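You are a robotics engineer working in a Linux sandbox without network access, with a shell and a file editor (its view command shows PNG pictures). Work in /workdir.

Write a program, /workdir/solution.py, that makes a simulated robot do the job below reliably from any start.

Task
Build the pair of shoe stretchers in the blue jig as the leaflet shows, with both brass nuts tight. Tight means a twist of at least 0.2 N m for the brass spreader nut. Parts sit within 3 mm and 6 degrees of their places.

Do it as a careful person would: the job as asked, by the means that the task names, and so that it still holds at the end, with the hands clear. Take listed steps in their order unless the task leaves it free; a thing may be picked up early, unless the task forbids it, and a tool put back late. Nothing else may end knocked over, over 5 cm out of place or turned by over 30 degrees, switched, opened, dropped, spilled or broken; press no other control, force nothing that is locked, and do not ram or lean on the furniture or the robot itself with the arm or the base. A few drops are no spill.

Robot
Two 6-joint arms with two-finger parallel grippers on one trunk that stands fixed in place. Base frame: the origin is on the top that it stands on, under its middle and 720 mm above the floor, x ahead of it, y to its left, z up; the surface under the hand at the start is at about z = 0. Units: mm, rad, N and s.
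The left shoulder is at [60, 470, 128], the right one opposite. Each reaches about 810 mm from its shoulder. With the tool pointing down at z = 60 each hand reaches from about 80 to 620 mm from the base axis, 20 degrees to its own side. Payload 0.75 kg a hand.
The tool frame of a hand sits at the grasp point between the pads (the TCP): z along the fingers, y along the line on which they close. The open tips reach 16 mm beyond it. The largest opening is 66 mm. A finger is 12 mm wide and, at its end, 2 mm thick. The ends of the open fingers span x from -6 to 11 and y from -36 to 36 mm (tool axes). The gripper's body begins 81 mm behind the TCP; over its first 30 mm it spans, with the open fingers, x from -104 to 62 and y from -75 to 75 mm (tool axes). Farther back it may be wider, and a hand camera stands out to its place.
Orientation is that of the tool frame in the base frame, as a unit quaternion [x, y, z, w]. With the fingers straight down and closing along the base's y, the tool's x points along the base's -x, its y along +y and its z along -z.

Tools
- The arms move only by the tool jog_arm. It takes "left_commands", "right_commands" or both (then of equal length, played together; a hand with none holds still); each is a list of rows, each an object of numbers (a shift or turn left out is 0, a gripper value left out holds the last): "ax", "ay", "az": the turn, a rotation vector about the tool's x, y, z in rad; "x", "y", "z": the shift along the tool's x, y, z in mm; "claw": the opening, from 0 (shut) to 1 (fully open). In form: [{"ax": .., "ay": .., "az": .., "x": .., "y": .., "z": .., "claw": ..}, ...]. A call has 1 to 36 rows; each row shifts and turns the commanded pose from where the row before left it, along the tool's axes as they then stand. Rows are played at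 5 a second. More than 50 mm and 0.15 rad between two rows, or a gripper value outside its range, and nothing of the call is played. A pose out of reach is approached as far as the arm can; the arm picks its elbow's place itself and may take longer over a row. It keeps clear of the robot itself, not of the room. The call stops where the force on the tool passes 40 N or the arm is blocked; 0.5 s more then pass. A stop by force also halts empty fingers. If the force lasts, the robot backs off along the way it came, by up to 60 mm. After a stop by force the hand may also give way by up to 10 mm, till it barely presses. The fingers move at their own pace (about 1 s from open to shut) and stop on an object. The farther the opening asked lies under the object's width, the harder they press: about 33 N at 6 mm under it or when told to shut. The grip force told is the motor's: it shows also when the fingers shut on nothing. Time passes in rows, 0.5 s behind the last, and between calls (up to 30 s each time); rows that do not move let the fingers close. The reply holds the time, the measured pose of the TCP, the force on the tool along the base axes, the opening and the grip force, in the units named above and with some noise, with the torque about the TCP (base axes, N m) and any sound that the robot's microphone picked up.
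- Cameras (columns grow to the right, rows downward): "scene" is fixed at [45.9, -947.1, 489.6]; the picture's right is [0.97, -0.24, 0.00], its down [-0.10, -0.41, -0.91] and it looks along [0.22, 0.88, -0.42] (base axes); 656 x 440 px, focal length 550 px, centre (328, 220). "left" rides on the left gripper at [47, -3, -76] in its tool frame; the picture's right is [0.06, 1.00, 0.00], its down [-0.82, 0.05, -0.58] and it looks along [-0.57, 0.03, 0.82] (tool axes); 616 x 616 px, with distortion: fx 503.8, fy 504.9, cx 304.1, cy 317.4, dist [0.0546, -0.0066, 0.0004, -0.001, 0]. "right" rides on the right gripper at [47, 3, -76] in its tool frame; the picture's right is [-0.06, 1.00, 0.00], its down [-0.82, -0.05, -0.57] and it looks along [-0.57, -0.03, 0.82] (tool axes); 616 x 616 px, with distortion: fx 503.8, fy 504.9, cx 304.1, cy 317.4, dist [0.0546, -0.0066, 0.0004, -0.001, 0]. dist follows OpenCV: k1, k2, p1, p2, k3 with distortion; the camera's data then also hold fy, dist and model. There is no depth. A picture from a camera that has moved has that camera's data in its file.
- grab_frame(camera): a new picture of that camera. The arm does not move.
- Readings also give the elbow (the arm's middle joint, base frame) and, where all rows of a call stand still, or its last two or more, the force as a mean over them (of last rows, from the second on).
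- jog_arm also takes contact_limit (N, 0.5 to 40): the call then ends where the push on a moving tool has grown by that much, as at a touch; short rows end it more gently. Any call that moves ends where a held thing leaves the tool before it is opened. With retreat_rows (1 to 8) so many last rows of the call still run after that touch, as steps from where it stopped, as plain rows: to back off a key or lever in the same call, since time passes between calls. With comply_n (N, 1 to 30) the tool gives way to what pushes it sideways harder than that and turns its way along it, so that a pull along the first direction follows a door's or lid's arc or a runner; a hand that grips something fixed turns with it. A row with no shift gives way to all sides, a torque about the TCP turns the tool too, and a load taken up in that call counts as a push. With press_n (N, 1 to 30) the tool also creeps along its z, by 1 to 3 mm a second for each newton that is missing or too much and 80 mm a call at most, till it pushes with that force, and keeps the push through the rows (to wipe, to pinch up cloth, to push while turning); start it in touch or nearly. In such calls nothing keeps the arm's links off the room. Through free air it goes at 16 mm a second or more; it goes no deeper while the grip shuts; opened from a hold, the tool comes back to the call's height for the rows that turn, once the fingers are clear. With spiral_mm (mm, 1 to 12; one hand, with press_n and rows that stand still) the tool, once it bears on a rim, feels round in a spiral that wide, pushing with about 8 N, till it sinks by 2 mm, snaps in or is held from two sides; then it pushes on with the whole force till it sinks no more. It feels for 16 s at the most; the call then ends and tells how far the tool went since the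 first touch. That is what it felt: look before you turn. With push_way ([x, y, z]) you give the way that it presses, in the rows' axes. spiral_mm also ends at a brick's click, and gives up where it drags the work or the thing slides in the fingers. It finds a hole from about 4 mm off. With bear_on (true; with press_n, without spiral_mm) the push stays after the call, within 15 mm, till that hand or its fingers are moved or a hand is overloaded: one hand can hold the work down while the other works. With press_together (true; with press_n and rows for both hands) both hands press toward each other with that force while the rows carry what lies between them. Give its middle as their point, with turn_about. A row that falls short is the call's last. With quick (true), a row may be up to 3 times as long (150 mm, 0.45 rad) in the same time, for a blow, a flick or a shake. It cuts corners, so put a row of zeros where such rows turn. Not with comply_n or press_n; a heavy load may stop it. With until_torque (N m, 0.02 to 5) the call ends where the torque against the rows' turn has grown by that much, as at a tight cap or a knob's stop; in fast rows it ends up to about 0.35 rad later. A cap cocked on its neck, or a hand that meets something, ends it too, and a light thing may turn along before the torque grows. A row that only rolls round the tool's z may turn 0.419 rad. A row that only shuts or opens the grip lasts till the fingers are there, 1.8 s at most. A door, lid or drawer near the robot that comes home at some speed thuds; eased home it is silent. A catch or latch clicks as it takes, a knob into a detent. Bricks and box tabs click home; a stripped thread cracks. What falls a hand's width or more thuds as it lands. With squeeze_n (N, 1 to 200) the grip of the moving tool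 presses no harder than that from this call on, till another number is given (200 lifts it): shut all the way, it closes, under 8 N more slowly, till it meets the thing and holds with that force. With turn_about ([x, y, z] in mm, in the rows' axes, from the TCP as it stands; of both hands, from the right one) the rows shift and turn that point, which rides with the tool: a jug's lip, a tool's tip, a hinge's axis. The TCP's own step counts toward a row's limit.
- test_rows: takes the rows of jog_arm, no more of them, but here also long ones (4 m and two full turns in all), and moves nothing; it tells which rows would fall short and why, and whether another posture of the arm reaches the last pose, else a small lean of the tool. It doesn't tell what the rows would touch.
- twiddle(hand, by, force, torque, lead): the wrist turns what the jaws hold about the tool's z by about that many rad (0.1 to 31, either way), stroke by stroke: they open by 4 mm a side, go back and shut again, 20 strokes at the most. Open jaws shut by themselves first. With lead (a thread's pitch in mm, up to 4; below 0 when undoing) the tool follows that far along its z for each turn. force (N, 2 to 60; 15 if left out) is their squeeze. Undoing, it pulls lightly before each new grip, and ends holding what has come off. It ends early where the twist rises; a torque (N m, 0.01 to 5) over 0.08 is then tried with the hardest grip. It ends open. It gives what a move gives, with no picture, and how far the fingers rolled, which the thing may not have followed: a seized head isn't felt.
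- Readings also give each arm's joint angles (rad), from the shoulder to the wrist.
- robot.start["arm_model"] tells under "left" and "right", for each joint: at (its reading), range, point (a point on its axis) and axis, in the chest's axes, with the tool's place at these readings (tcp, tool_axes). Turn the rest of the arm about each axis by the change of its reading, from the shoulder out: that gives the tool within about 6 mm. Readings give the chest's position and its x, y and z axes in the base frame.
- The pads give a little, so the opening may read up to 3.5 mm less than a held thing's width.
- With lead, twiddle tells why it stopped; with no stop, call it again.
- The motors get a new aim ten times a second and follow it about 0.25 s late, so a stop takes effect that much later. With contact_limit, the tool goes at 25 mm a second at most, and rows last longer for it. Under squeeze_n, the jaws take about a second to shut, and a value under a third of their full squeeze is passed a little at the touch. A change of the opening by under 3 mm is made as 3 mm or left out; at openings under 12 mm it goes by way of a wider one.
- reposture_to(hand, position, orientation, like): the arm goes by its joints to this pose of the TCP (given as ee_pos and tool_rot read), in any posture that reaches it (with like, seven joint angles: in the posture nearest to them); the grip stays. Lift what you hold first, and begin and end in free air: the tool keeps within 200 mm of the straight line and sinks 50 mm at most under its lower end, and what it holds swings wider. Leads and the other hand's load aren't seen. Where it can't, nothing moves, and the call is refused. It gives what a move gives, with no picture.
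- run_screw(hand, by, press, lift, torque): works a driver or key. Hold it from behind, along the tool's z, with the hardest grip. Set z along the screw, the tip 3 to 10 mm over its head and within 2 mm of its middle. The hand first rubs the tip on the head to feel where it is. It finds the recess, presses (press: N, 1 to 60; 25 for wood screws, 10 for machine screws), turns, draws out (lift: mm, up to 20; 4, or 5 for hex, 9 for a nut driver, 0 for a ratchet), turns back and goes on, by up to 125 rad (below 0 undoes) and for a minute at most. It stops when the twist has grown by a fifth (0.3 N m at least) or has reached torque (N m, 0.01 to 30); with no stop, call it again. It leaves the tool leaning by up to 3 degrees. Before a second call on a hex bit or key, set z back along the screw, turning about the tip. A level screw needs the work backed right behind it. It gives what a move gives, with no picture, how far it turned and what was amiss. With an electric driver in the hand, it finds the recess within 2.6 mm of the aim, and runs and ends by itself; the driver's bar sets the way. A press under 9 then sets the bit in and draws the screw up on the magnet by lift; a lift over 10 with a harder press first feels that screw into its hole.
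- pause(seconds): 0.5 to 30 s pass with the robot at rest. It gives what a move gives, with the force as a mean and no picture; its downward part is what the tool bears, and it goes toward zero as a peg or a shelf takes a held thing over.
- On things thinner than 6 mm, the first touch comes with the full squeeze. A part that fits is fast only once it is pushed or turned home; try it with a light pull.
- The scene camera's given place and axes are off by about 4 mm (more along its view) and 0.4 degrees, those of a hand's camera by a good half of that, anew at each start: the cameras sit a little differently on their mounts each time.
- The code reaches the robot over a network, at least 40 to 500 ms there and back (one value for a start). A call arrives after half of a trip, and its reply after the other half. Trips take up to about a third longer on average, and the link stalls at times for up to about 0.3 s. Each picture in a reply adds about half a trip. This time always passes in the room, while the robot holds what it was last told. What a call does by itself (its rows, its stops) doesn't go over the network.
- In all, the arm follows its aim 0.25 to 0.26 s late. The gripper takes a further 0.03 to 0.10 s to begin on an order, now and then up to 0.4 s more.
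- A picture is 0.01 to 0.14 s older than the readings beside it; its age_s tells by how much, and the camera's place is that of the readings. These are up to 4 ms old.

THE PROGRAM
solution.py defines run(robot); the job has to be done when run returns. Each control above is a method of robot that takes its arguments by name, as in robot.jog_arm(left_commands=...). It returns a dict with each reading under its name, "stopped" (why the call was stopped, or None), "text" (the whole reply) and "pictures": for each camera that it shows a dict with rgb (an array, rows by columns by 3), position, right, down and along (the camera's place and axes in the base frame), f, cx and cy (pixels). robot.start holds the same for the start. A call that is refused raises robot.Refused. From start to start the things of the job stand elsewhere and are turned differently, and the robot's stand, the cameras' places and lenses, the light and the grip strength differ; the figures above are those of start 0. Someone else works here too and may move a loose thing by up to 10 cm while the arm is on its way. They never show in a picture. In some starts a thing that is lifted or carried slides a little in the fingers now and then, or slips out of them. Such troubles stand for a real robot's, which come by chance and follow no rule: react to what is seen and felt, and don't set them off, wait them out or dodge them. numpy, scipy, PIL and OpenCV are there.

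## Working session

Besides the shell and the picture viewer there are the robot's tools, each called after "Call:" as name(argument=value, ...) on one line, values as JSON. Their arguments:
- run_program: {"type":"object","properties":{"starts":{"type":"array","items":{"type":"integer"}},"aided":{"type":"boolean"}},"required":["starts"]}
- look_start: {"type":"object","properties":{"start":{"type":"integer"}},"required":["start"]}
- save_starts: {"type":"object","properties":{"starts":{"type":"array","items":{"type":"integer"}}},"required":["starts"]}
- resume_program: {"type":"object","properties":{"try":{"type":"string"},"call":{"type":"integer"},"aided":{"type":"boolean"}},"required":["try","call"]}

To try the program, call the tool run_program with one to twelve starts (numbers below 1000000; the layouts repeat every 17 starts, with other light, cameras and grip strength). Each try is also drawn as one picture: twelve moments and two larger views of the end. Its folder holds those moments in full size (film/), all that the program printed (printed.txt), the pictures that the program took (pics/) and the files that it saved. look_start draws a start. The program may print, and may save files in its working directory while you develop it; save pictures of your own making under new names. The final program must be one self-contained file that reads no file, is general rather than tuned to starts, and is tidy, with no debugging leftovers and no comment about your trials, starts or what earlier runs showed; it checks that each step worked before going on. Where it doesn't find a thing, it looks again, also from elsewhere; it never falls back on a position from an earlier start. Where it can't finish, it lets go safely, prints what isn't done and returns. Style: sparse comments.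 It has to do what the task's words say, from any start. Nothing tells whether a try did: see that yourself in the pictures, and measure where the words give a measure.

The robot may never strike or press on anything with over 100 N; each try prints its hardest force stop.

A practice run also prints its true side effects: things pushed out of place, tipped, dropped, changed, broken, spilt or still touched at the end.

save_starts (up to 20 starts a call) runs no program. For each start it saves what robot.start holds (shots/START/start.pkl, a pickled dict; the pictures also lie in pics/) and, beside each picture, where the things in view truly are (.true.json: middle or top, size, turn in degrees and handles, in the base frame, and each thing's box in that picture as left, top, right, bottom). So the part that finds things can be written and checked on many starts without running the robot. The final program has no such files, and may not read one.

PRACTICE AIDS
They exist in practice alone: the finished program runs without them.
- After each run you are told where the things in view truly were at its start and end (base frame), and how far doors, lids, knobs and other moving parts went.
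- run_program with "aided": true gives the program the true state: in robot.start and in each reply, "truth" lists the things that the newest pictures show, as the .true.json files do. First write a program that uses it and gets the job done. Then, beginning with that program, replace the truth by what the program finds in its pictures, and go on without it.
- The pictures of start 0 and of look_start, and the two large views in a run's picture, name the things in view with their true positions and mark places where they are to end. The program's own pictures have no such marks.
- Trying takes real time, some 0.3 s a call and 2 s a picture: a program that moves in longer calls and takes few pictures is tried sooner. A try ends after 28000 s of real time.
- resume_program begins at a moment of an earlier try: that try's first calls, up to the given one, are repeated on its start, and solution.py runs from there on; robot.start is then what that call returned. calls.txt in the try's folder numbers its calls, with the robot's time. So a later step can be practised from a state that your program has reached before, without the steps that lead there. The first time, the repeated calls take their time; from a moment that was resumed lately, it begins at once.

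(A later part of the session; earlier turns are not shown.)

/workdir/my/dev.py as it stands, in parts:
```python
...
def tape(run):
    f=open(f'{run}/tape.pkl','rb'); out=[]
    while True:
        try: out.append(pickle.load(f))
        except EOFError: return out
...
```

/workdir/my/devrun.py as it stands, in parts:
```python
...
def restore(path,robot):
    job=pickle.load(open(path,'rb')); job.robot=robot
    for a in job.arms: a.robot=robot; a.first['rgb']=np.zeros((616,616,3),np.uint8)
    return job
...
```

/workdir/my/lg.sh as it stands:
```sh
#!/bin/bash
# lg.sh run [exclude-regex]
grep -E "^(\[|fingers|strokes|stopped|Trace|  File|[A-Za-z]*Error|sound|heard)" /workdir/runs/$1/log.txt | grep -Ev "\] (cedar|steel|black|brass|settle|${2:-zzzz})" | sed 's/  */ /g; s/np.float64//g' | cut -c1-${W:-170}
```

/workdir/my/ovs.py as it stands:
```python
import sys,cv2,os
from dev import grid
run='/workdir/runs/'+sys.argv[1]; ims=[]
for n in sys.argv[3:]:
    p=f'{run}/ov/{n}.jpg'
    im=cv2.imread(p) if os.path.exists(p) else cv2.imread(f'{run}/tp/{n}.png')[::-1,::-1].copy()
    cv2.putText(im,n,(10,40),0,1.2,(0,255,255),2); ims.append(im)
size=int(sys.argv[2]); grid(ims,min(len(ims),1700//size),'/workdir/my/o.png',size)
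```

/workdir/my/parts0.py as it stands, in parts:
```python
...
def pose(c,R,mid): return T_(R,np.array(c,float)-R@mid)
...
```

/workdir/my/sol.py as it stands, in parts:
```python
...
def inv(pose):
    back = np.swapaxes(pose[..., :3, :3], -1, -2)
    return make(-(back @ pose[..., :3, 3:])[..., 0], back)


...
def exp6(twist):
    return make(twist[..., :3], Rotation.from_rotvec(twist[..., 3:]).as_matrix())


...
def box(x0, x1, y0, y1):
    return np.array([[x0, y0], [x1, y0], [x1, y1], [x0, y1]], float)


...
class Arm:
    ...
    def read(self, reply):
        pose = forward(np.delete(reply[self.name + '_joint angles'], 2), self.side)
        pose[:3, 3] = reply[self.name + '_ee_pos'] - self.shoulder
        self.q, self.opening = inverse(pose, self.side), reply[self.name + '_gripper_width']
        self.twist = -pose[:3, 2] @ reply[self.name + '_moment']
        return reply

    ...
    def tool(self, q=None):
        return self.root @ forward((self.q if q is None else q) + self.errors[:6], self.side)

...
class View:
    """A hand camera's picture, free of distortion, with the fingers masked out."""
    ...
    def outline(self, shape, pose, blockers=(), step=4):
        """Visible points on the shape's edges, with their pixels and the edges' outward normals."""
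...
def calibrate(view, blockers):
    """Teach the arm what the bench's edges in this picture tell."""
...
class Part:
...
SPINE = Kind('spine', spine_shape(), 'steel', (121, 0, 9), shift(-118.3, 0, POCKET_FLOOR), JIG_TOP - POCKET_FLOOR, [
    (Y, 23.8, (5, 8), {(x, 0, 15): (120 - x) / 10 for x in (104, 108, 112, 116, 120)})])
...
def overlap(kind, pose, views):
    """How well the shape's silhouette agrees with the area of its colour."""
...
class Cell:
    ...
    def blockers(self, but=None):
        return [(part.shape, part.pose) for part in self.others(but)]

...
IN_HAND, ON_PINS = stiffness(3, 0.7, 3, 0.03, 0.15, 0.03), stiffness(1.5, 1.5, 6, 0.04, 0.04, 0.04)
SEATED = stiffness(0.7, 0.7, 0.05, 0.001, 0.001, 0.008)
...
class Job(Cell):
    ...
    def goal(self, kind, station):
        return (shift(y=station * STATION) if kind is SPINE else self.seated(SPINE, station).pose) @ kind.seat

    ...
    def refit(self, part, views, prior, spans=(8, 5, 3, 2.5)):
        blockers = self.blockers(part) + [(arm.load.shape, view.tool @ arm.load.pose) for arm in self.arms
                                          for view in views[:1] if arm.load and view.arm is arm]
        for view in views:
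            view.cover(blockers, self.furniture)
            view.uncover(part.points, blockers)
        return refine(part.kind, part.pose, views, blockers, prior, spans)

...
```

Call:
run_program(starts=[0,3,5,6,7,10])

```text
start 0: the program ran to its end; ended at 1190 s after 588 calls; force stops 0; side effects: tree nut is still touched; picture: runs/018_start0/film.png
truly, at the start (base frame, mm): stretcher spine middle [343.0, 175.0, 39.0], turned -90.0 degrees; cedar toe half middle [363.0, -459.0, 17.0], turned -119.0 degrees; cedar toe half middle [407.0, -166.0, 27.0], turned -90.0 degrees; cedar heel block middle [233.0, -163.0, 32.0], turned -89.0 degrees; spreader wedge middle [461.0, 449.0, 13.0], turned 66.0 degrees; stretcher spine middle [424.0, 259.0, 39.0], turned -93.0 degrees; cedar toe half middle [407.0, -368.0, 27.0], turned -90.0 degrees; cedar toe half middle [407.0, -301.0, 27.0], turned -90.0 degrees; cedar heel block middle [244.0, -281.0, 32.0], turned -65.0 degrees; spreader wedge middle [349.0, 413.0, 24.0], turned 116.0 degrees; brass spreader nut middle [237.0, -342.0, 17.0], turned 92.0 degrees; stretcher jig middle [348.0, 0.0, 18.0], turned -90.0 degrees; stretcher board middle [348.0, 0.0, 11.0], turned -90.0 degrees; leaflet middle [636.0, -12.0, 133.0], turned -89.0 degrees
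truly, at the end (base frame, mm): stretcher spine middle [334.0, -55.0, 50.0], turned -90.0 degrees; cedar toe half middle [424.0, -30.0, 42.0], turned -91.0 degrees; cedar toe half middle [423.0, 31.0, 42.0], turned -89.0 degrees; cedar heel block middle [253.0, 53.0, 48.0], turned -89.0 degrees; spreader wedge middle [401.0, -56.0, 54.0], turned -90.0 degrees; stretcher spine middle [333.0, 55.0, 51.0], turned -88.0 degrees; cedar toe half middle [422.0, 85.0, 45.0], turned -89.0 degrees; cedar toe half middle [423.0, -83.0, 42.0], turned -91.0 degrees; cedar heel block middle [254.0, -55.0, 46.0], turned -90.0 degrees; spreader wedge middle [400.0, 56.0, 55.0], turned 91.0 degrees; brass spreader nut middle [400.0, 58.0, 85.0], turned 146.0 degrees; brass spreader nut middle [237.0, -342.0, 17.0], turned 92.0 degrees; stretcher jig middle [348.0, 0.0, 18.0], turned -90.0 degrees; stretcher board middle [348.0, 0.0, 11.0], turned -90.0 degrees; leaflet middle [636.0, -12.0, 133.0], turned -89.0 degrees
END too many troubles

start 3: the program ran to its end; ended at 1345 s after 683 calls; force stops 0; side effects: none; picture: runs/018_start3/film.png
truly, at the start (base frame, mm): stretcher spine middle [343.0, 175.0, 39.0], turned -90.0 degrees; cedar toe half middle [407.0, -233.0, 27.0], turned -90.0 degrees; cedar toe half middle [407.0, -166.0, 27.0], turned -90.0 degrees; cedar heel block middle [283.0, -435.0, 27.0], turned 59.0 degrees; spreader wedge middle [492.0, 321.0, 24.0], turned 127.0 degrees; stretcher spine middle [343.0, 270.0, 39.0], turned -90.0 degrees; cedar toe half middle [407.0, -368.0, 27.0], turned -90.0 degrees; cedar toe half middle [407.0, -301.0, 27.0], turned -90.0 degrees; cedar heel block middle [237.0, -197.0, 32.0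], turned 165.0 degrees; spreader wedge middle [337.0, 394.0, 24.0], turned -135.0 degrees; brass spreader nut middle [268.0, 330.0, 17.0], turned -90.0 degrees; brass spreader nut middle [152.0, -24.0, 6.0], turned -71.0 degrees; stretcher jig middle [348.0, 0.0, 18.0], turned -90.0 degrees; stretcher board middle [348.0, 0.0, 11.0], turned -90.0 degrees; leaflet middle [636.0, -34.0, 133.0], turned -91.0 degrees
truly, at the end (base frame, mm): stretcher spine middle [334.0, -55.0, 50.0], turned -90.0 degrees; cedar toe half middle [422.0, 81.0, 42.0], turned -90.0 degrees; cedar toe half middle [422.0, 28.0, 42.0], turned -90.0 degrees; cedar heel block middle [254.0, -55.0, 46.0], turned -90.0 degrees; spreader wedge middle [492.0, 321.0, 24.0], turned 127.0 degrees; stretcher spine middle [333.0, 55.0, 50.0], turned -90.0 degrees; cedar toe half middle [424.0, -29.0, 42.0], turned -91.0 degrees; cedar toe half middle [424.0, -82.0, 42.0], turned -90.0 degrees; cedar heel block middle [253.0, 56.0, 46.0], turned -90.0 degrees; spreader wedge middle [400.0, 55.0, 54.0], turned -90.0 degrees; brass spreader nut middle [152.0, -24.0, 6.0], turned -71.0 degrees; stretcher jig middle [348.0, 0.0, 18.0], turned -90.0 degrees; stretcher board middle [348.0, 0.0, 11.0], turned -90.0 degrees
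END too many troubles

start 5: the program ran to its end; ended at 515 s after 255 calls; force stops 0; side effects: tree spine is still touched; picture: runs/018_start5/film.png
truly, at the start (base frame, mm): stretcher spine middle [343.0, 175.0, 39.0], turned -90.0 degrees; cedar toe half middle [407.0, -233.0, 27.0], turned -90.0 degrees; cedar toe half middle [407.0, -166.0, 27.0], turned -90.0 degrees; cedar heel block middle [221.0, -381.0, 32.0], turned -175.0 degrees; spreader wedge middle [557.0, 267.0, 14.0], turned -73.0 degrees; stretcher spine middle [343.0, 270.0, 39.0], turned -90.0 degrees; cedar toe half middle [372.0, -483.0, 17.0], turned -36.0 degrees; cedar toe half middle [407.0, -301.0, 27.0], turned -90.0 degrees; cedar heel block middle [256.0, -160.0, 32.0], turned -5.0 degrees; spreader wedge middle [465.0, 460.0, 15.0], turned 22.0 degrees; brass spreader nut middle [201.0, 431.0, 11.0], turned 114.0 degrees; brass spreader nut middle [212.0, -243.0, 17.0], turned 127.0 degrees; stretcher jig middle [348.0, 0.0, 18.0], turned -90.0 degrees; stretcher board middle [348.0, 0.0, 11.0], turned -90.0 degrees; leaflet middle [619.0, -59.0, 133.0], turned -88.0 degrees
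truly, at the end (base frame, mm): stretcher spine middle [334.0, 54.0, 54.0], turned -90.0 degrees; cedar toe half middle [408.0, -234.0, 27.0], turned -90.0 degrees; cedar toe half middle [408.0, -167.0, 27.0], turned -90.0 degrees; cedar heel block middle [221.0, -381.0, 32.0], turned -175.0 degrees; spreader wedge middle [557.0, 267.0, 14.0], turned -73.0 degrees; stretcher spine middle [325.0, 4.0, 53.0], turned -106.0 degrees; cedar toe half middle [372.0, -483.0, 17.0], turned -36.0 degrees; cedar toe half middle [408.0, -302.0, 27.0], turned -90.0 degrees; cedar heel block middle [256.0, -161.0, 32.0], turned -5.0 degrees; spreader wedge middle [465.0, 460.0, 15.0], turned 22.0 degrees; brass spreader nut middle [201.0, 431.0, 11.0], turned 114.0 degrees; brass spreader nut middle [212.0, -243.0, 17.0], turned 127.0 degrees; stretcher jig middle [348.0, 0.0, 18.0], turned -90.0 degrees; stretcher board middle [348.0, 0.0, 11.0], turned -90.0 degrees; leaflet middle [619.0, -59.0, 133.0], turned -88.0 degrees
END too many troubles

start 6: the program ran to its end; ended at 1013 s after 526 calls; force stops 0; side effects: none; picture: runs/018_start6/film.png
truly, at the start (base frame, mm): stretcher spine middle [343.0, 175.0, 39.0], turned -90.0 degrees; cedar toe half middle [407.0, -233.0, 27.0], turned -90.0 degrees; cedar toe half middle [407.0, -166.0, 27.0], turned -90.0 degrees; cedar heel block middle [234.0, -172.0, 32.0], turned -111.0 degrees; spreader wedge middle [465.0, 365.0, 24.0], turned -111.0 degrees; stretcher spine middle [343.0, 270.0, 39.0], turned -90.0 degrees; cedar toe half middle [407.0, -368.0, 27.0], turned -90.0 degrees; cedar toe half middle [407.0, -301.0, 27.0], turned -90.0 degrees; cedar heel block middle [207.0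, -288.0, 32.0], turned 75.0 degrees; spreader wedge middle [414.0, 376.0, 24.0], turned -89.0 degrees; brass spreader nut middle [232.0, 428.0, 12.0], turned -64.0 degrees; brass spreader nut middle [292.0, -401.0, 17.0], turned 30.0 degrees; stretcher jig middle [348.0, 0.0, 18.0], turned -90.0 degrees; stretcher board middle [348.0, 0.0, 11.0], turned -90.0 degrees; leaflet middle [618.0, 40.0, 133.0], turned -91.0 degrees
truly, at the end (base frame, mm): stretcher spine middle [334.0, -55.0, 50.0], turned -90.0 degrees; cedar toe half middle [423.0, 80.0, 42.0], turned -90.0 degrees; cedar toe half middle [423.0, 28.0, 42.0], turned -90.0 degrees; cedar heel block middle [254.0, -55.0, 46.0], turned -90.0 degrees; spreader wedge middle [400.0, -55.0, 54.0], turned 90.0 degrees; stretcher spine middle [334.0, 54.0, 50.0], turned -90.0 degrees; cedar toe half middle [424.0, -29.0, 42.0], turned -91.0 degrees; cedar toe half middle [423.0, -81.0, 42.0], turned -90.0 degrees; cedar heel block middle [254.0, 54.0, 46.0], turned -90.0 degrees; spreader wedge middle [401.0, 54.0, 54.0], turned 90.0 degrees; brass spreader nut middle [232.0, 428.0, 12.0], turned -65.0 degrees; brass spreader nut middle [292.0, -401.0, 17.0], turned 30.0 degrees; stretcher jig middle [348.0, 0.0, 18.0], turned -90.0 degrees; stretcher board middle [348.0, 0.0, 11.0], turned -90.0 degrees
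n.py", line 57, in run
    try: sol.run(robot)
         ~~~~~~~^^^^^^^
  File "/workdir/my/sol.py", line 1660, in run
    job.work()
    ~~~~~~~~^^
  File "/workdir/my/sol.py", line 1651, in work
    self.recover()
    ~~~~~~~~~~~~^^
  File "/workdir/my/sol.py", line 1627, in recover
    arm.relax()
    ~~~~~~~~~^^
  File "/workdir/my/sol.py", line 462, in relax
    self.follow([self.aim], gain=0)
    ~~~~~~~~~~~^^^^^^^^^^^^^^^^^^^^
  File "/workdir/my/sol.py", line 419, in follow
    raise Trouble(f'the {self.name} arm was stopped on its way')
sol.Trouble: the left arm was stopped on its way

start 7: the program ran to its end; ended at 484 s after 216 calls; force stops 0; side effects: tree spine is still touched; picture: runs/018_start7/film.png
truly, at the start (base frame, mm): stretcher spine middle [343.0, 175.0, 39.0], turned -90.0 degrees; cedar toe half middle [407.0, -233.0, 27.0], turned -90.0 degrees; cedar toe half middle [407.0, -166.0, 27.0], turned -90.0 degrees; cedar heel block middle [278.0, -260.0, 32.0], turned 119.0 degrees; spreader wedge middle [544.0, 382.0, 15.0], turned 71.0 degrees; stretcher spine middle [347.0, 301.0, 39.0], turned -102.0 degrees; cedar toe half middle [345.0, -470.0, 17.0], turned 103.0 degrees; cedar toe half middle [407.0, -301.0, 27.0], turned -90.0 degrees; cedar heel block middle [146.0, -313.0, 22.0], turned 10.0 degrees; spreader wedge middle [408.0, 455.0, 15.0], turned -170.0 degrees; brass spreader nut middle [210.0, 212.0, 17.0], turned -178.0 degrees; brass spreader nut middle [155.0, -128.0, 6.0], turned 145.0 degrees; stretcher jig middle [348.0, 0.0, 18.0], turned -90.0 degrees; stretcher board middle [348.0, 0.0, 11.0], turned -90.0 degrees; leaflet middle [637.0, -23.0, 133.0], turned -90.0 degrees
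truly, at the end (base frame, mm): stretcher spine middle [335.0, 68.0, 111.0], turned -92.0 degrees; cedar toe half middle [408.0, -234.0, 27.0], turned -90.0 degrees; cedar toe half middle [408.0, -167.0, 27.0], turned -90.0 degrees; cedar heel block middle [279.0, -260.0, 32.0], turned 118.0 degrees; spreader wedge middle [544.0, 382.0, 15.0], turned 71.0 degrees; stretcher spine middle [359.0, 117.0, 49.0], turned -48.0 degrees; cedar toe half middle [345.0, -470.0, 17.0], turned 103.0 degrees; cedar toe half middle [408.0, -302.0, 27.0], turned -90.0 degrees; cedar heel block middle [146.0, -313.0, 22.0], turned 10.0 degrees; spreader wedge middle [408.0, 455.0, 15.0], turned -170.0 degrees; brass spreader nut middle [210.0, 212.0, 17.0], turned -178.0 degrees; stretcher jig middle [348.0, 0.0, 18.0], turned -90.0 degrees; stretcher board middle [348.0, 0.0, 11.0], turned -90.0 degrees; leaflet middle [637.0, -23.0, 133.0], turned -90.0 degrees
)
    ~~~~~~~~~~~~^^
  File "/workdir/my/sol.py", line 1630, in recover
    arm.withdraw(45)
    ~~~~~~~~~~~~^^^^
  File "/workdir/my/sol.py", line 465, in withdraw
    self.glide(make(distance * way_in(self.tool())) @ self.tool(self.aim), 7)
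    ~~~~~~~~~~^^^^^^^^^^^^^^^^^^^^^^^^^^^^^^^^^^^^^^^^^^^^^^^^^^^^^^^^^^^^^^^
  File "/workdir/my/sol.py", line 438, in glide
    self.follow(path, **options)
    ~~~~~~~~~~~^^^^^^^^^^^^^^^^^
  File "/workdir/my/sol.py", line 422, in follow
    raise Trouble(f'the {self.name} arm is held up by something')
sol.Trouble: the left arm is held up by something

start 10: the program ran to its end; ended at 2205 s after 1012 calls; force stops 0; side effects: none; picture: runs/018_start10/film.png
truly, at the start (base frame, mm): stretcher spine middle [343.0, 175.0, 39.0], turned -90.0 degrees; cedar toe half middle [407.0, -233.0, 27.0], turned -90.0 degrees; cedar toe half middle [407.0, -166.0, 27.0], turned -90.0 degrees; cedar heel block middle [288.0, -186.0, 32.0], turned -37.0 degrees; spreader wedge middle [371.0, 441.0, 13.0], turned 135.0 degrees; stretcher spine middle [402.0, 275.0, 39.0], turned 105.0 degrees; cedar toe half middle [341.0, -460.0, 17.0], turned -111.0 degrees; cedar toe half middle [407.0, -301.0, 27.0], turned -90.0 degrees; cedar heel block middle [252.0, -351.0, 32.0], turned 96.0 degrees; spreader wedge middle [342.0, 379.0, 24.0], turned 85.0 degrees; brass spreader nut middle [276.0, 414.0, 17.0], turned -172.0 degrees; brass spreader nut middle [154.0, -331.0, 6.0], turned 35.0 degrees; stretcher jig middle [348.0, 0.0, 18.0], turned -90.0 degrees; stretcher board middle [348.0, 0.0, 11.0], turned -90.0 degrees; leaflet middle [625.0, -10.0, 133.0], turned -90.0 degrees
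truly, at the end (base frame, mm): stretcher spine middle [333.0, -56.0, 50.0], turned -90.0 degrees; cedar toe half middle [408.0, -130.0, 24.0], turned 82.0 degrees; cedar heel block middle [288.0, -186.0, 32.0], turned -37.0 degrees; spreader wedge middle [371.0, 441.0, 13.0], turned 135.0 degrees; stretcher spine middle [332.0, 55.0, 50.0], turned -90.0 degrees; cedar toe half middle [423.0, -29.0, 42.0], turned -91.0 degrees; cedar toe half middle [422.0, 30.0, 42.0], turned -90.0 degrees; cedar heel block middle [253.0, -351.0, 32.0], turned 96.0 degrees; spreader wedge middle [342.0, 379.0, 24.0], turned 85.0 degrees; brass spreader nut middle [276.0, 414.0, 17.0], turned -172.0 degrees; brass spreader nut middle [154.0, -331.0, 6.0], turned 35.0 degrees; stretcher jig middle [348.0, 0.0, 18.0], turned -90.0 degrees; stretcher board middle [348.0, 0.0, 11.0], turned -90.0 degrees
END time
```

```bash
cd /workdir; for s in 0 3 5 6 7 10; do echo "== $s"; W=150 my/lg.sh 018_start$s | grep -E "TROUBLE|BLOCKED|STOPPED|NUT|found" | sed 's/(the readings are from after the stop)//; s/; the commanded.*//' | cut -c1-150 | head -24; done
```

```text
== 0
[101 p47 t219] found [('heel block', [-105.0, -281.0, 33.0]), ('right toe half', [59.0, -167.0, 28.0]), ('heel block', [-116.0, -163.0, 33.0]), ('left
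[121 p52 t285] BLOCKED
[398 p125 t851] STOPPED jog_arm stopped in row 7 (left hand): the force on the tool changed by as much as was asked
[398 p125 t851] TROUBLE the left arm was stopped on its way
[487 p145 t1016] STOPPED jog_arm stopped in row 3 (left hand): the force on the tool changed by as much as was asked
[487 p145 t1016] TROUBLE the left arm was stopped on its way
[505 p149 t1046] STOPPED jog_arm stopped in row 3 (left hand): the force on the tool changed by as much as was asked
[505 p149 t1046] TROUBLE the left arm was stopped on its way
[521 p152 t1072] BLOCKED
[531 p155 t1088] BLOCKED
[541 p157 t1106] BLOCKED
[571 p164 t1164] STOPPED jog_arm stopped in row 4 (left hand): the force on the tool changed by as much as was asked
[571 p164 t1164] TROUBLE the left arm was stopped on its way
[582 p166 t1181] BLOCKED
[588 p168 t1190] BLOCKED
== 3
[101 p47 t200] found [('heel block', [-65.0, -436.0, 29.0]), ('heel block', [-111.0, -197.0, 33.0]), ('right toe half', [59.0, -302.0, 29.0]), ('left 
[119 p52 t261] BLOCKED
[378 p120 t744] BLOCKED
[472 p161 t944] found [('wedge', [144.0, 321.0, 26.0]), ('nut', [-197.0, -24.0, 7.0]), ('nut', [-80.0, 330.0, 18.0]), ('spine', [-15.0, 56.0, 49.0]), 
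[528 p188 t1044] found [('wedge', [144.0, 321.0, 25.0]), ('nut', [-197.0, -23.0, 7.0]), ('nut', [-80.0, 330.0, 18.0]), ('spine', [-15.0, 56.0, 49.0]),
[575 p209 t1153] TROUBLE the left arm is held up by something
[578 p209 t1161] TROUBLE the left arm is held up by something
[610 p223 t1220] TROUBLE the left arm is held up by something
[613 p223 t1224] TROUBLE the left arm is held up by something
[645 p237 t1281] TROUBLE the left arm is held up by something
[648 p237 t1286] TROUBLE the left arm is held up by something
[680 p251 t1340] TROUBLE the left arm is held up by something
[683 p251 t1345] TROUBLE the left arm is held up by something
== 5
[101 p47 t194] found [('heel block', [-127.0, -381.0, 33.0]), ('heel block', [-92.0, -161.0, 33.0]), ('right toe half', [59.0, -167.0, 28.0]), ('left 
[123 p53 t264] BLOCKED
[132 p56 t278] BLOCKED
[169 p66 t356] BLOCKED
[179 p68 t374] BLOCKED
[188 p70 t389] BLOCKED
[197 p72 t405] BLOCKED
[203 p74 t414] BLOCKED
[242 p87 t496] BLOCKED
[249 p89 t506] BLOCKED
[255 p91 t515] BLOCKED
== 6
[100 p46 t193] found [('heel block', [-141.0, -288.0, 33.0]), ('heel block', [-115.0, -172.0, 33.0]), ('left toe half', [59.0, -369.0, 28.0]), ('right
[117 p51 t247] BLOCKED
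[122 p52 t254] STOPPED jog_arm stopped in row 1 (left hand): the held thing left the tool
[122 p52 t254] TROUBLE the left arm was stopped on its way
[209 p74 t436] BLOCKED
[337 p106 t656] STOPPED jog_arm stopped in row 8 (right hand): the held thing left the tool
[337 p106 t656] TROUBLE the right arm was stopped on its way
[493 p147 t960] TROUBLE the left arm was stopped on its way
[509 p151 t986] TROUBLE the fingers do not get round the nut
[524 p155 t1011] TROUBLE the left arm was stopped on its way
== 7
[103 p47 t217] found [('heel block', [-202.0, -313.0, 23.0]), ('heel block', [-70.0, -260.0, 33.0]), ('left toe half', [-3.0, -470.0, 18.0]), ('left t
[115 p50 t271] STOPPED jog_arm stopped in row 4 (left hand): the held thing left the tool
[115 p50 t271] TROUBLE the left arm was stopped on its way
[139 p58 t321] BLOCKED
[145 p60 t330] BLOCKED
[163 p64 t365] BLOCKED
[212 p76 t477] BLOCKED
[213 p76 t480] TROUBLE the left arm is held up by something
== 10
[102 p47 t220] found [('heel block', [-60.0, -187.0, 32.0]), ('heel block', [-96.0, -351.0, 32.0]), ('right toe half', [59.0, -302.0, 28.0]), ('left t
[119 p52 t283] BLOCKED
[198 p71 t454] STOPPED jog_arm stopped in row 7 (left hand): the force on the tool changed by as much as was asked
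[198 p71 t454] TROUBLE the left arm was stopped on its way
[266 p87 t593] STOPPED jog_arm stopped in row 6 (right hand): the held thing left the tool
[266 p87 t593] TROUBLE the right arm was stopped on its way
[285 p92 t638] STOPPED jog_arm stopped in row 8 (right hand): the held thing left the tool
[285 p92 t638] TROUBLE the right arm was stopped on its way
[374 p128 t810] found [('heel block', [-60.0, -187.0, 33.0]), ('heel block', [-96.0, -351.0, 33.0]), ('wedge', [22.0, 441.0, 14.0]), ('wedge', [-6.0, 
[432 p156 t926] found [('heel block', [-60.0, -187.0, 33.0]), ('heel block', [-96.0, -351.0, 33.0]), ('wedge', [22.0, 442.0, 14.0]), ('wedge', [-6.0, 
[490 p184 t1044] found [('heel block', [-60.0, -187.0, 33.0]), ('heel block', [-96.0, -351.0, 33.0]), ('wedge', [22.0, 442.0, 14.0]), ('wedge', [-6.0,
[548 p212 t1164] found [('heel block', [-60.0, -187.0, 33.0]), ('heel block', [-96.0, -351.0, 33.0]), ('wedge', [22.0, 442.0, 14.0]), ('wedge', [-6.0,
[607 p240 t1302] found [('heel block', [-60.0, -187.0, 32.0]), ('heel block', [-96.0, -351.0, 33.0]), ('wedge', [22.0, 442.0, 14.0]), ('wedge', [-6.0,
[666 p268 t1431] found [('heel block', [-60.0, -187.0, 33.0]), ('heel block', [-96.0, -351.0, 33.0]), ('wedge', [22.0, 441.0, 14.0]), ('wedge', [-6.0,
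[722 p295 t1548] found [('heel block', [-60.0, -186.0, 32.0]), ('heel block', [-96.0, -351.0, 33.0]), ('wedge', [22.0, 442.0, 14.0]), ('wedge', [-6.0,
[780 p323 t1674] found [('heel block', [-61.0, -187.0, 33.0]), ('heel block', [-96.0, -351.0, 33.0]), ('wedge', [22.0, 442.0, 14.0]), ('wedge', [-6.0,
[838 p351 t1794] found [('heel block', [-61.0, -187.0, 33.0]), ('heel block', [-96.0, -351.0, 33.0]), ('wedge', [22.0, 442.0, 14.0]), ('wedge', [-6.0,
[895 p378 t1923] found [('heel block', [-60.0, -187.0, 32.0]), ('heel block', [-96.0, -351.0, 33.0]), ('wedge', [22.0, 441.0, 14.0]), ('wedge', [-6.0,
[954 p406 t2050] found [('heel block', [-61.0, -187.0, 33.0]), ('heel block', [-96.0, -351.0, 33.0]), ('wedge', [22.0, 441.0, 14.0]), ('wedge', [-6.0,
[1011 p433 t2191] found [('heel block', [-61.0, -187.0, 33.0]), ('heel block', [-96.0, -351.0, 33.0]), ('wedge', [22.0, 441.0, 14.0]), ('wedge', [-6.0
```

```bash
cd /workdir; cat > my/seg.sh <<'E'
#!/bin/bash
# seg.sh run from to [exclude]
grep -E "^\[" /workdir/runs/$1/log.txt | awk -F'[][ ]' -v a=$2 -v b=$3 '$2>=a && $2<=b' | grep -Ev "\] (${4:-cedar|steel|black|brass|arrived})" | sed 's/  */ /g; s/np.float64//g; s/\[ /[/g; s/ \]/]/g; s/(the readings.*//' | cut -c1-${W:-150}
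E
chmod +x my/seg.sh; my/seg.sh 018_start5 101 205
```

```text
[101 p47 t194] found [('heel block', [-127.0, -381.0, 33.0]), ('heel block', [-92.0, -161.0, 33.0]), ('right toe half', [59.0, -167.0, 28.0]), ('left 
[101 p47 t194] -- spine 1
[101 p47 t194] plan spine 0.9 14 [(0, 0, 156), (1, 0, 156)]
[101 p47 t194] plan spine 0.9 14 [(0, 0, 156), (1, 0, 156)]
[103 p48 t228] confirm spine 0.78 0.3 0.1 False
[105 p48 t232] settle 1 [2.86 -2.41 2.69]
[106 p48 t234] settle 2 [-0.07 -0.17 -0.05]
[107 p48 t237] at grip [[-0.49 0.35 0.32]]
[108 p48 t238] gripped 25.6 23.8
[110 p49 t240] load 0.8 ((0, 0, 0),) [0.7 0.14 -0.5 -0.02 -0.44 0.11] 25.6
[110 p49 t240] -- spine 1
[110 p49 t240] plan spine 0.3 2 [(0, 0, 0), (1, 0, 0)]
[112 p50 t244] load 0.72 ((0, 0, 0),) [0.72 -0.26 -1.14 -0.04 0.65 -0.18] 25.6
[112 p50 t244] miss [-2.07 -0.31 22.6 -2.09 -0.05 20.11] slack [0.3 0.27 0.19]
[113 p50 t247] settle 1 [1.25 1.36 -0.91 1.24 1.78 -0.45]
[114 p50 t249] settle 2 [0.68 -1.29 0.54 0.68 -1.04 -0.05]
[115 p50 t252] settle 3 [0.71 0.14 -0.07 0.71 -0.19 -0.2]
[116 p50 t254] settle 4 [0.21 0.44 0.02 0.21 -0.07 -0.1]
[117 p51 t254] load 0.71 ((0, 0, 0),) [0.93 0.17 -1.29 0.06 0.34 0.28] 25.6
[117 p51 t254] miss [-0.51 1.65 1.71 -0.52 0.01 0.41] slack [0.35 0.22 0.3]
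[118 p51 t257] settle 5 [0.02 -0.4 -0.29 0.02 -0.15 -0.39]
[119 p52 t257] load 0.71 ((0, 0, 0),) [-0.53 0.02 0.74 0.02 -0.21 0.04] 25.6
[119 p52 t257] miss [1.09 0.2 -1.17 1.09 -0.08 -0.52] slack [0.08 0.16 0.17]
[120 p52 t260] settle 6 [0.37 -0.52 0.45 0.37 -0.86 0.15]
[121 p52 t262] settle 7 [0.38 -0.46 0.12 0.38 0. -0.]
[122 p53 t262] load 0.7 ((0, 0, 0),) [-0.01 0.02 0.06 -0.02 -0.04 0.03] 25.6
[122 p53 t262] miss [0.54 -0.32 -0.37 0.54 -0.27 0.05] slack [0.24 0.16 0.19]
[123 p53 t264] down [0.78 -0.79 5.98]
[123 p53 t264] BLOCKED
[124 p53 t266] -- spine 1
[124 p53 t266] plan spine 1.9 2 [(0, 0, 0), (1, 0, 0)]
[126 p54 t268] load 0.64 ((0, 0, 0),) [1.56 -0.17 -2.41 0.23 1.34 0.04] 25.6
[126 p54 t268] miss [-1.58 -0.68 29.07 -1.63 -1.01 24.51] slack [-0.02 0.32 -0.08]
[127 p54 t271] settle 1 [-0.39 0.71 3.31 -0.39 0.47 3.73]
[128 p54 t273] settle 2 [0.38 -0.15 1.71 0.38 -0.46 0.95]
[129 p55 t273] load 0.71 ((0, 0, 0),) [-1.35 0.06 1.95 -0.62 -0.46 -0.04] 25.6
[129 p55 t273] miss [1.82 0.19 -1.11 1.82 -0.19 -0.49] slack [0.12 0.2 0.07]
[130 p55 t276] settle 3 [-0.53 -0.04 -0.63 -0.54 0.15 -1.21]
[131 p56 t276] load 0.72 ((0, 0, 0),) [-0.25 0.02 0.36 0.12 0.05 0.08] 25.6
[131 p56 t276] miss [-0.16 0.18 -0.75 -0.16 0.08 -1.82] slack [0.07 0.18 0.09]
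[132 p56 t278] down [0.25 -0.36 6.16]
[132 p56 t278] BLOCKED
[133 p56 t280] -- spine 1
[133 p56 t280] plan spine 2.3 2 [(0, 0, 0), (1, 0, 0)]
[135 p57 t282] load 0.69 ((-6, 6, 0),) [-3.42 -0.15 4.71 -0.8 -0.63 -0.49] 25.6
[135 p57 t282] miss [6.14 -1.42 17.57 6.1 -0.5 21.24] slack [-0.02 0.11 0.13]
[136 p57 t285] settle 1 [-0.59 0.5 2.54 -0.59 0.64 3.66]
[137 p57 t287] settle 2 [0.79 0.75 -0.37 0.79 0.49 -0.22]
[138 p57 t290] settle 3 [0.15 0.48 0.85 0.15 0.2 0.67]
[139 p58 t290] load 0.67 ((0, 0, 0),) [-0.11 -0.33 0.17 0.14 -0.04 -0.3] 25.6
[139 p58 t290] miss [0.26 -0.54 0.45 0.26 -0.16 0.37] slack [0.08 0.21 0.17]
[141 p58 t293] down [0.37 -0.24 1.18]
[146 p59 t300] SET spine 1 0.6 0.72 [-0.22 -0.59 0.01] [-2.25 0.64 4.54 0.03 -0.04 -0.46]
[152 p62 t314] review spine None [-5.14 175.23 39.56] 0.75 [-0.06 -0. -0.19 0.63 -0.07 0.03]
[152 p62 t314] review spine None [-15.52 54.69 49.4] 0.63 [-0.57 1.52 0.45 0.02 -0.39 -0.19]
[152 p62 t314] -- spine 1
[152 p62 t314] plan spine 0.9 14 [(0, 0, 156), (1, 0, 156)]
[152 p62 t314] plan spine 0.9 16 [(0, 0, 157), (1, 0, 157)]
[154 p63 t328] confirm spine 0.74 0.2 0.1 False
[156 p63 t332] settle 1 [1.48 0.55 -0.41]
[157 p63 t335] settle 2 [0.68 -0.23 0.03]
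[158 p63 t338] at grip [[0.2 0.16 1.2]]
[159 p63 t339] gripped 25.6 23.8
[161 p64 t341] load 0.77 ((0, 0, 0),) [0.22 -0.14 -0.08 -0.28 -0.24 -0.07] 25.6
[161 p64 t341] -- spine 1
[161 p64 t341] plan spine 0.0 2 [(0, 0, 0), (1, 0, 0)]
[163 p65 t344] load 0.75 ((0, 0, 0),) [0.04 -0.12 0.03 -0.08 -0.02 0.11] 25.6
[163 p65 t344] miss [0.28 1.24 20.95 0.28 0.54 20.43] slack [-0.14 -0.28 0.05]
[164 p65 t346] settle 1 [-0.41 0.23 0.41 -0.41 0.7 0.28]
[165 p65 t349] settle 2 [0.79 0.27 0.27 0.79 -0.1 0.5]
[166 p65 t351] settle 3 [0.27 0.71 0.11 0.27 -0.13 0.39]
[167 p65 t354] settle 4 [-0.05 -0.34 0.06 -0.05 -0.23 -0.02]
[168 p66 t354] load 0.76 ((0, 0, 0),) [0.01 0.05 0.11 0.22 -0.14 -0.03] 25.6
[168 p66 t354] miss [-0.6 -0.27 0.04 -0.6 -0.51 -0.16] slack [-0.14 -0.17 0.02]
[169 p66 t356] down [1.33 -1.82 7.02]
[169 p66 t356] BLOCKED
[170 p66 t358] -- spine 1
[170 p66 t358] plan spine 0.0 2 [(0, 0, 0), (1, 0, 0)]
[172 p67 t359] load 0.74 ((0, 0, 0),) [0.14 -0.15 -0.21 -0.51 -0.85 0.08] 25.6
[172 p67 t359] miss [0.31 1.02 23.67 0.29 -0.03 21.52] slack [0.04 -0.24 -0.12]
[173 p67 t362] settle 1 [1.05 1.81 1.78 1.05 1.34 3.11]
[174 p67 t364] settle 2 [-1.26 -1.36 1.18 -1.27 -0.98 -0.04]
[175 p67 t367] settle 3 [-1.28 -1.01 0.33 -1.28 -1.28 -0.27]
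[176 p67 t369] settle 4 [-0.19 -0.35 0.31 -0.19 -0.82 0.41]
[177 p67 t372] settle 5 [-0.1 -0.25 -0.13 -0.1 0.19 -0.14]
[178 p68 t372] load 0.75 ((0, 0, 0),) [0.07 0.06 0.01 0.12 -0.22 -0.06] 25.6
[178 p68 t372] miss [-0.64 -0.5 0.01 -0.64 -0.01 -0.6] slack [-0.12 -0.07 -0.03]
[179 p68 t374] down [1.61 -2.27 7.1]
[179 p68 t374] BLOCKED
[180 p68 t376] -- spine 1
[180 p68 t376] plan spine 0.0 2 [(0, 0, 0), (1, 0, 0)]
[182 p69 t377] load 0.74 ((0, 0, 0),) [0.12 -0.12 -0.14 -0.43 -0.96 0.02] 25.6
[182 p69 t377] miss [-1.48 -0.18 23.47 -1.49 -0.33 21.31] slack [0.1 -0.22 -0.17]
[183 p69 t380] settle 1 [0.19 -0.84 3.03 0.18 -0.51 2.68]
[184 p69 t382] settle 2 [-0.85 0.9 -0.01 -0.85 0.37 -0.07]
[185 p69 t385] settle 3 [-0.77 0.47 0.13 -0.77 0.55 -0.01]
[186 p69 t387] settle 4 [-0.14 0.05 -0.3 -0.14 -0.27 0.51]
[187 p70 t387] load 0.75 ((0, 0, 0),) [0.11 -0.01 -0.06 0.06 -0.45 -0.11] 25.6
[187 p70 t387] miss [-0.58 -0.02 0.1 -0.59 -0.36 -0.36] slack [-0.19 0.02 0.05]
[188 p70 t389] down [1.12 -1.19 7.21]
[188 p70 t389] BLOCKED
[189 p70 t391] -- spine 1
[189 p70 t391] plan spine 0.0 2 [(0, 0, 0), (1, 0, 0)]
[191 p71 t393] load 0.73 ((0, 0, 0),) [0.13 -0.06 -0.07 -0.24 -0.9 0.01] 25.6
[191 p71 t393] miss [-4.16 0.1 23.69 -4.19 -0.46 20.5] slack [0.04 -0.16 -0.1]
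[192 p71 t396] settle 1 [0.69 -0.51 2.57 0.69 -0.48 3.53]
[193 p71 t398] settle 2 [-0.09 -0.08 0.68 -0.09 1.1 -0.08]
[194 p71 t400] settle 3 [0.01 -1.11 0.63 0. -0.16 -0.08]
[195 p71 t403] settle 4 [0.38 -0.56 0.14 0.38 0.51 -0.18]
[196 p72 t403] load 0.74 ((0, 0, 0),) [0.09 0.04 -0.08 0.1 -0.29 -0.07] 25.6
[196 p72 t403] miss [-0.07 -0.6 0.12 -0.07 0.24 -0.76] slack [-0.1 0.01 0.07]
[197 p72 t405] down [1.88 -0.43 5.53]
[197 p72 t405] BLOCKED
[198 p72 t407] -- spine 1
[198 p72 t407] plan spine 0.1 2 [(0, 0, 0), (1, 0, 0)]
[200 p73 t409] load 0.72 ((0, 0, 0),) [0.36 -0.11 -0.8 -0.35 -1.6 -0.3] 25.6
[200 p73 t409] miss [-0.98 -3.3 25.41 -1.07 -1.88 19.81] slack [0. -0.09 -0.04]
[201 p73 t411] settle 1 [0.01 0.02 2.86 0.01 0.25 2.77]
[202 p74 t411] load 0.73 ((0, 0, 0),) [0.02 0.11 0.56 0.54 -0.29 0.04] 25.6
[202 p74 t411] miss [-0.75 0.2 2.21 -0.75 0. 1.47] slack [-0. 0.09 0.18]
[203 p74 t414] down [0.76 -1.14 3.59]
[203 p74 t414] BLOCKED
[204 p74 t416] -- spine 1
[204 p74 t416] plan spine 7.2 15 [(0, 0, 0), (7, 0, 0), (7, 0, 158), (1, 0, 158)]
```

```bash
cd /workdir/my; python3 ovs.py 018_start5 530 48 49 51 57 58 59
```

```text
(no output)
```

View /workdir/my/o.png

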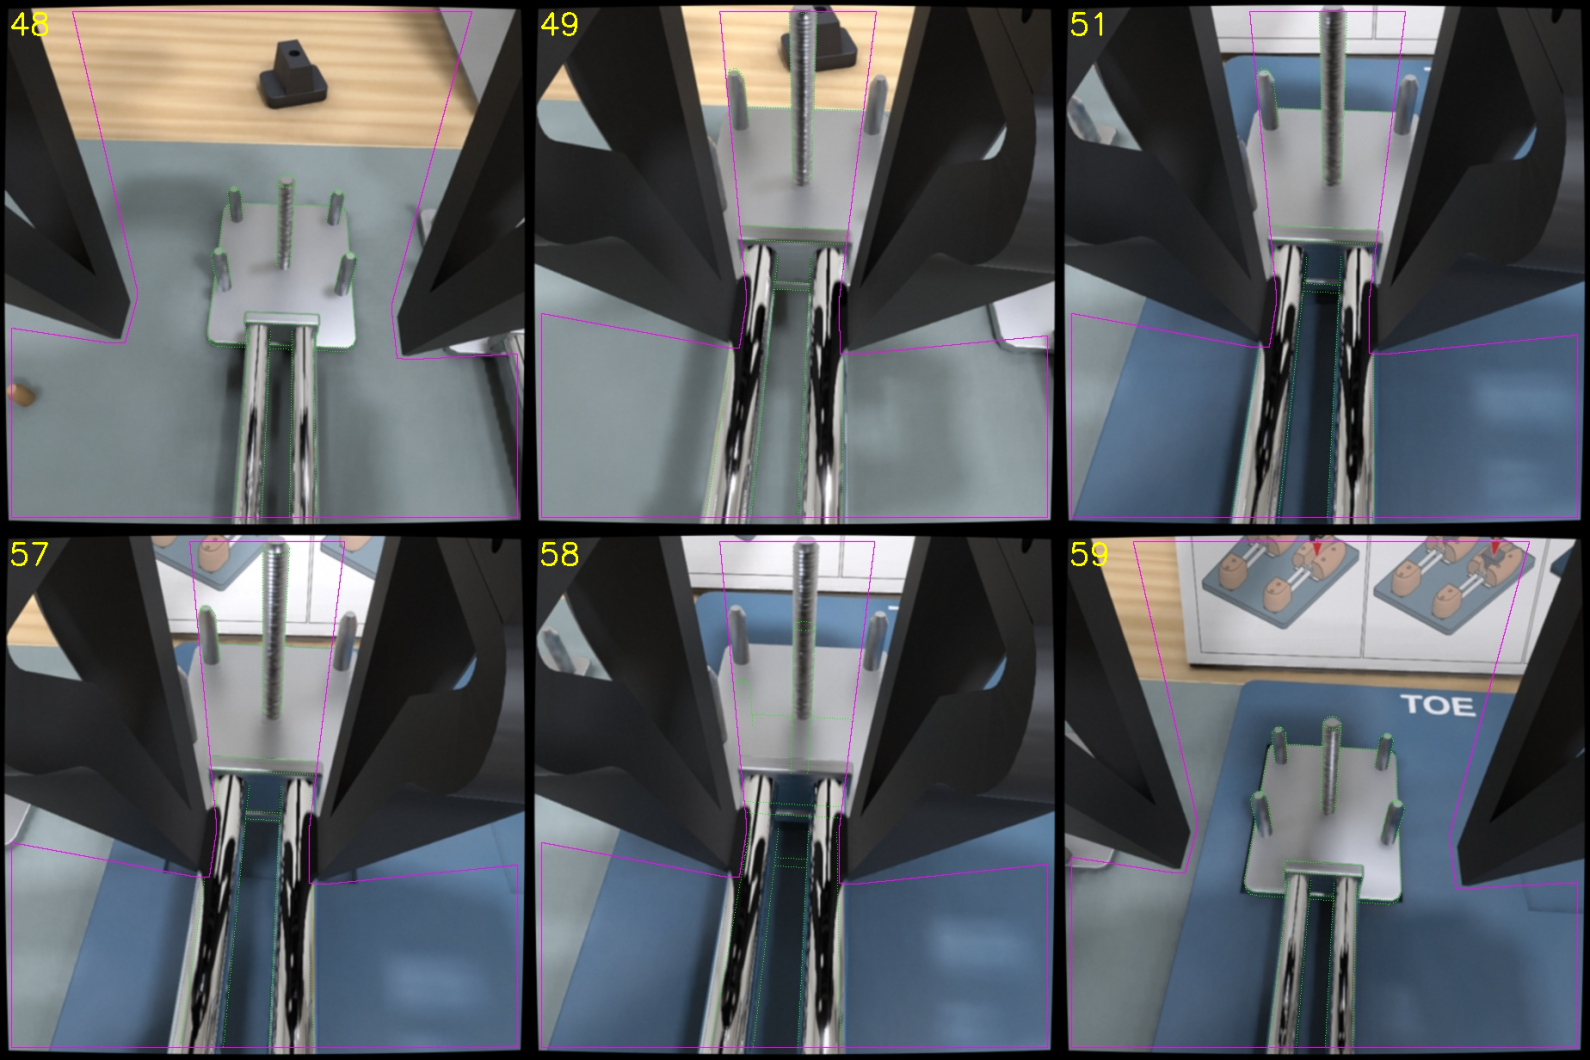

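```bash
cd /workdir/my; cat > off.py <<'E'
# offline helpers
from dev import *
import sol, devrun, glob
from sol import *
def load(run,call):
    ck=max(int(os.path.basename(p)[:-4]) for p in glob.glob(f'/workdir/runs/{run}/ck/*.pkl') if int(os.path.basename(p)[:-4])<=call)
    return devrun.restore(f'/workdir/runs/{run}/ck/{ck}.pkl',None)
_t={}
def getview(job,run,pic,cal=True):
    t=_t.setdefault(run,None) or tape(f'/workdir/runs/{run}'); _t[run]=t
    last=None
    for n,k,d in t:
        if d.get('pictures'):
            for c,p in d['pictures'].items():
                if p['rgb']==pic:
                    arm=job.arms[c=='right']; arm.read(last)
                    v=View(arm,{**p,'rgb':cv2.imread(f'/workdir/runs/{run}/tp/{pic}.png')[:,:,::-1].copy()})
                    if cal: calibrate(v,job.blockers()+([(arm.load.shape,v.tool@arm.load.pose)] if arm.load else []))
                    return v
        else: last=d
def zoom(view,items,box=None,k=3,resid=True):
    im=cv2.resize(view.image[:,:,::-1],None,fx=k,fy=k,interpolation=cv2.INTER_CUBIC)
    for (sh,T),c in zip(items,((0,255,0),(0,0,255),(255,255,0),(255,0,255))*5):
        for p in view.outline(sh,T,step=2.5)[1]: cv2.circle(im,tuple(int(round(v*k+(k-1)/2)) for v in p),1,c,-1)
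    im=im[::-1,::-1]
    if box: im=im[box[1]*k:box[3]*k,box[0]*k:box[2]*k]
    return np.ascontiguousarray(im)
E
python3 - <<'E'
from off import *
run='018_start5'
job=load(run,110); arm=job.arms[0]; part=arm.load
P=part.pose@inv(exp6(np.zeros(6)))
v=getview(job,run,49); a=zoom(v,[(part.shape,v.tool@part.pose)],(190,0,430,616),2)
job=load(run,133); job.arms[0].load=None
v=getview(job,run,59); p=Part(SPINE,job.goal(SPINE,1)); 
s,sc=job.refit(p,[v],SEATED); f,fc=job.refit(p,[v],ON_PINS); print(sc,fc,overlap(SPINE,s,[v]),overlap(SPINE,f,[v]))
b=zoom(v,[(p.shape,s),(p.shape,f)],(190,200,430,508),4)
cv2.imwrite('o.png',np.hstack([a,b]))
E
```

```text
0.6056437129669321 0.7177146993147976 0.7933859 0.75255287
```

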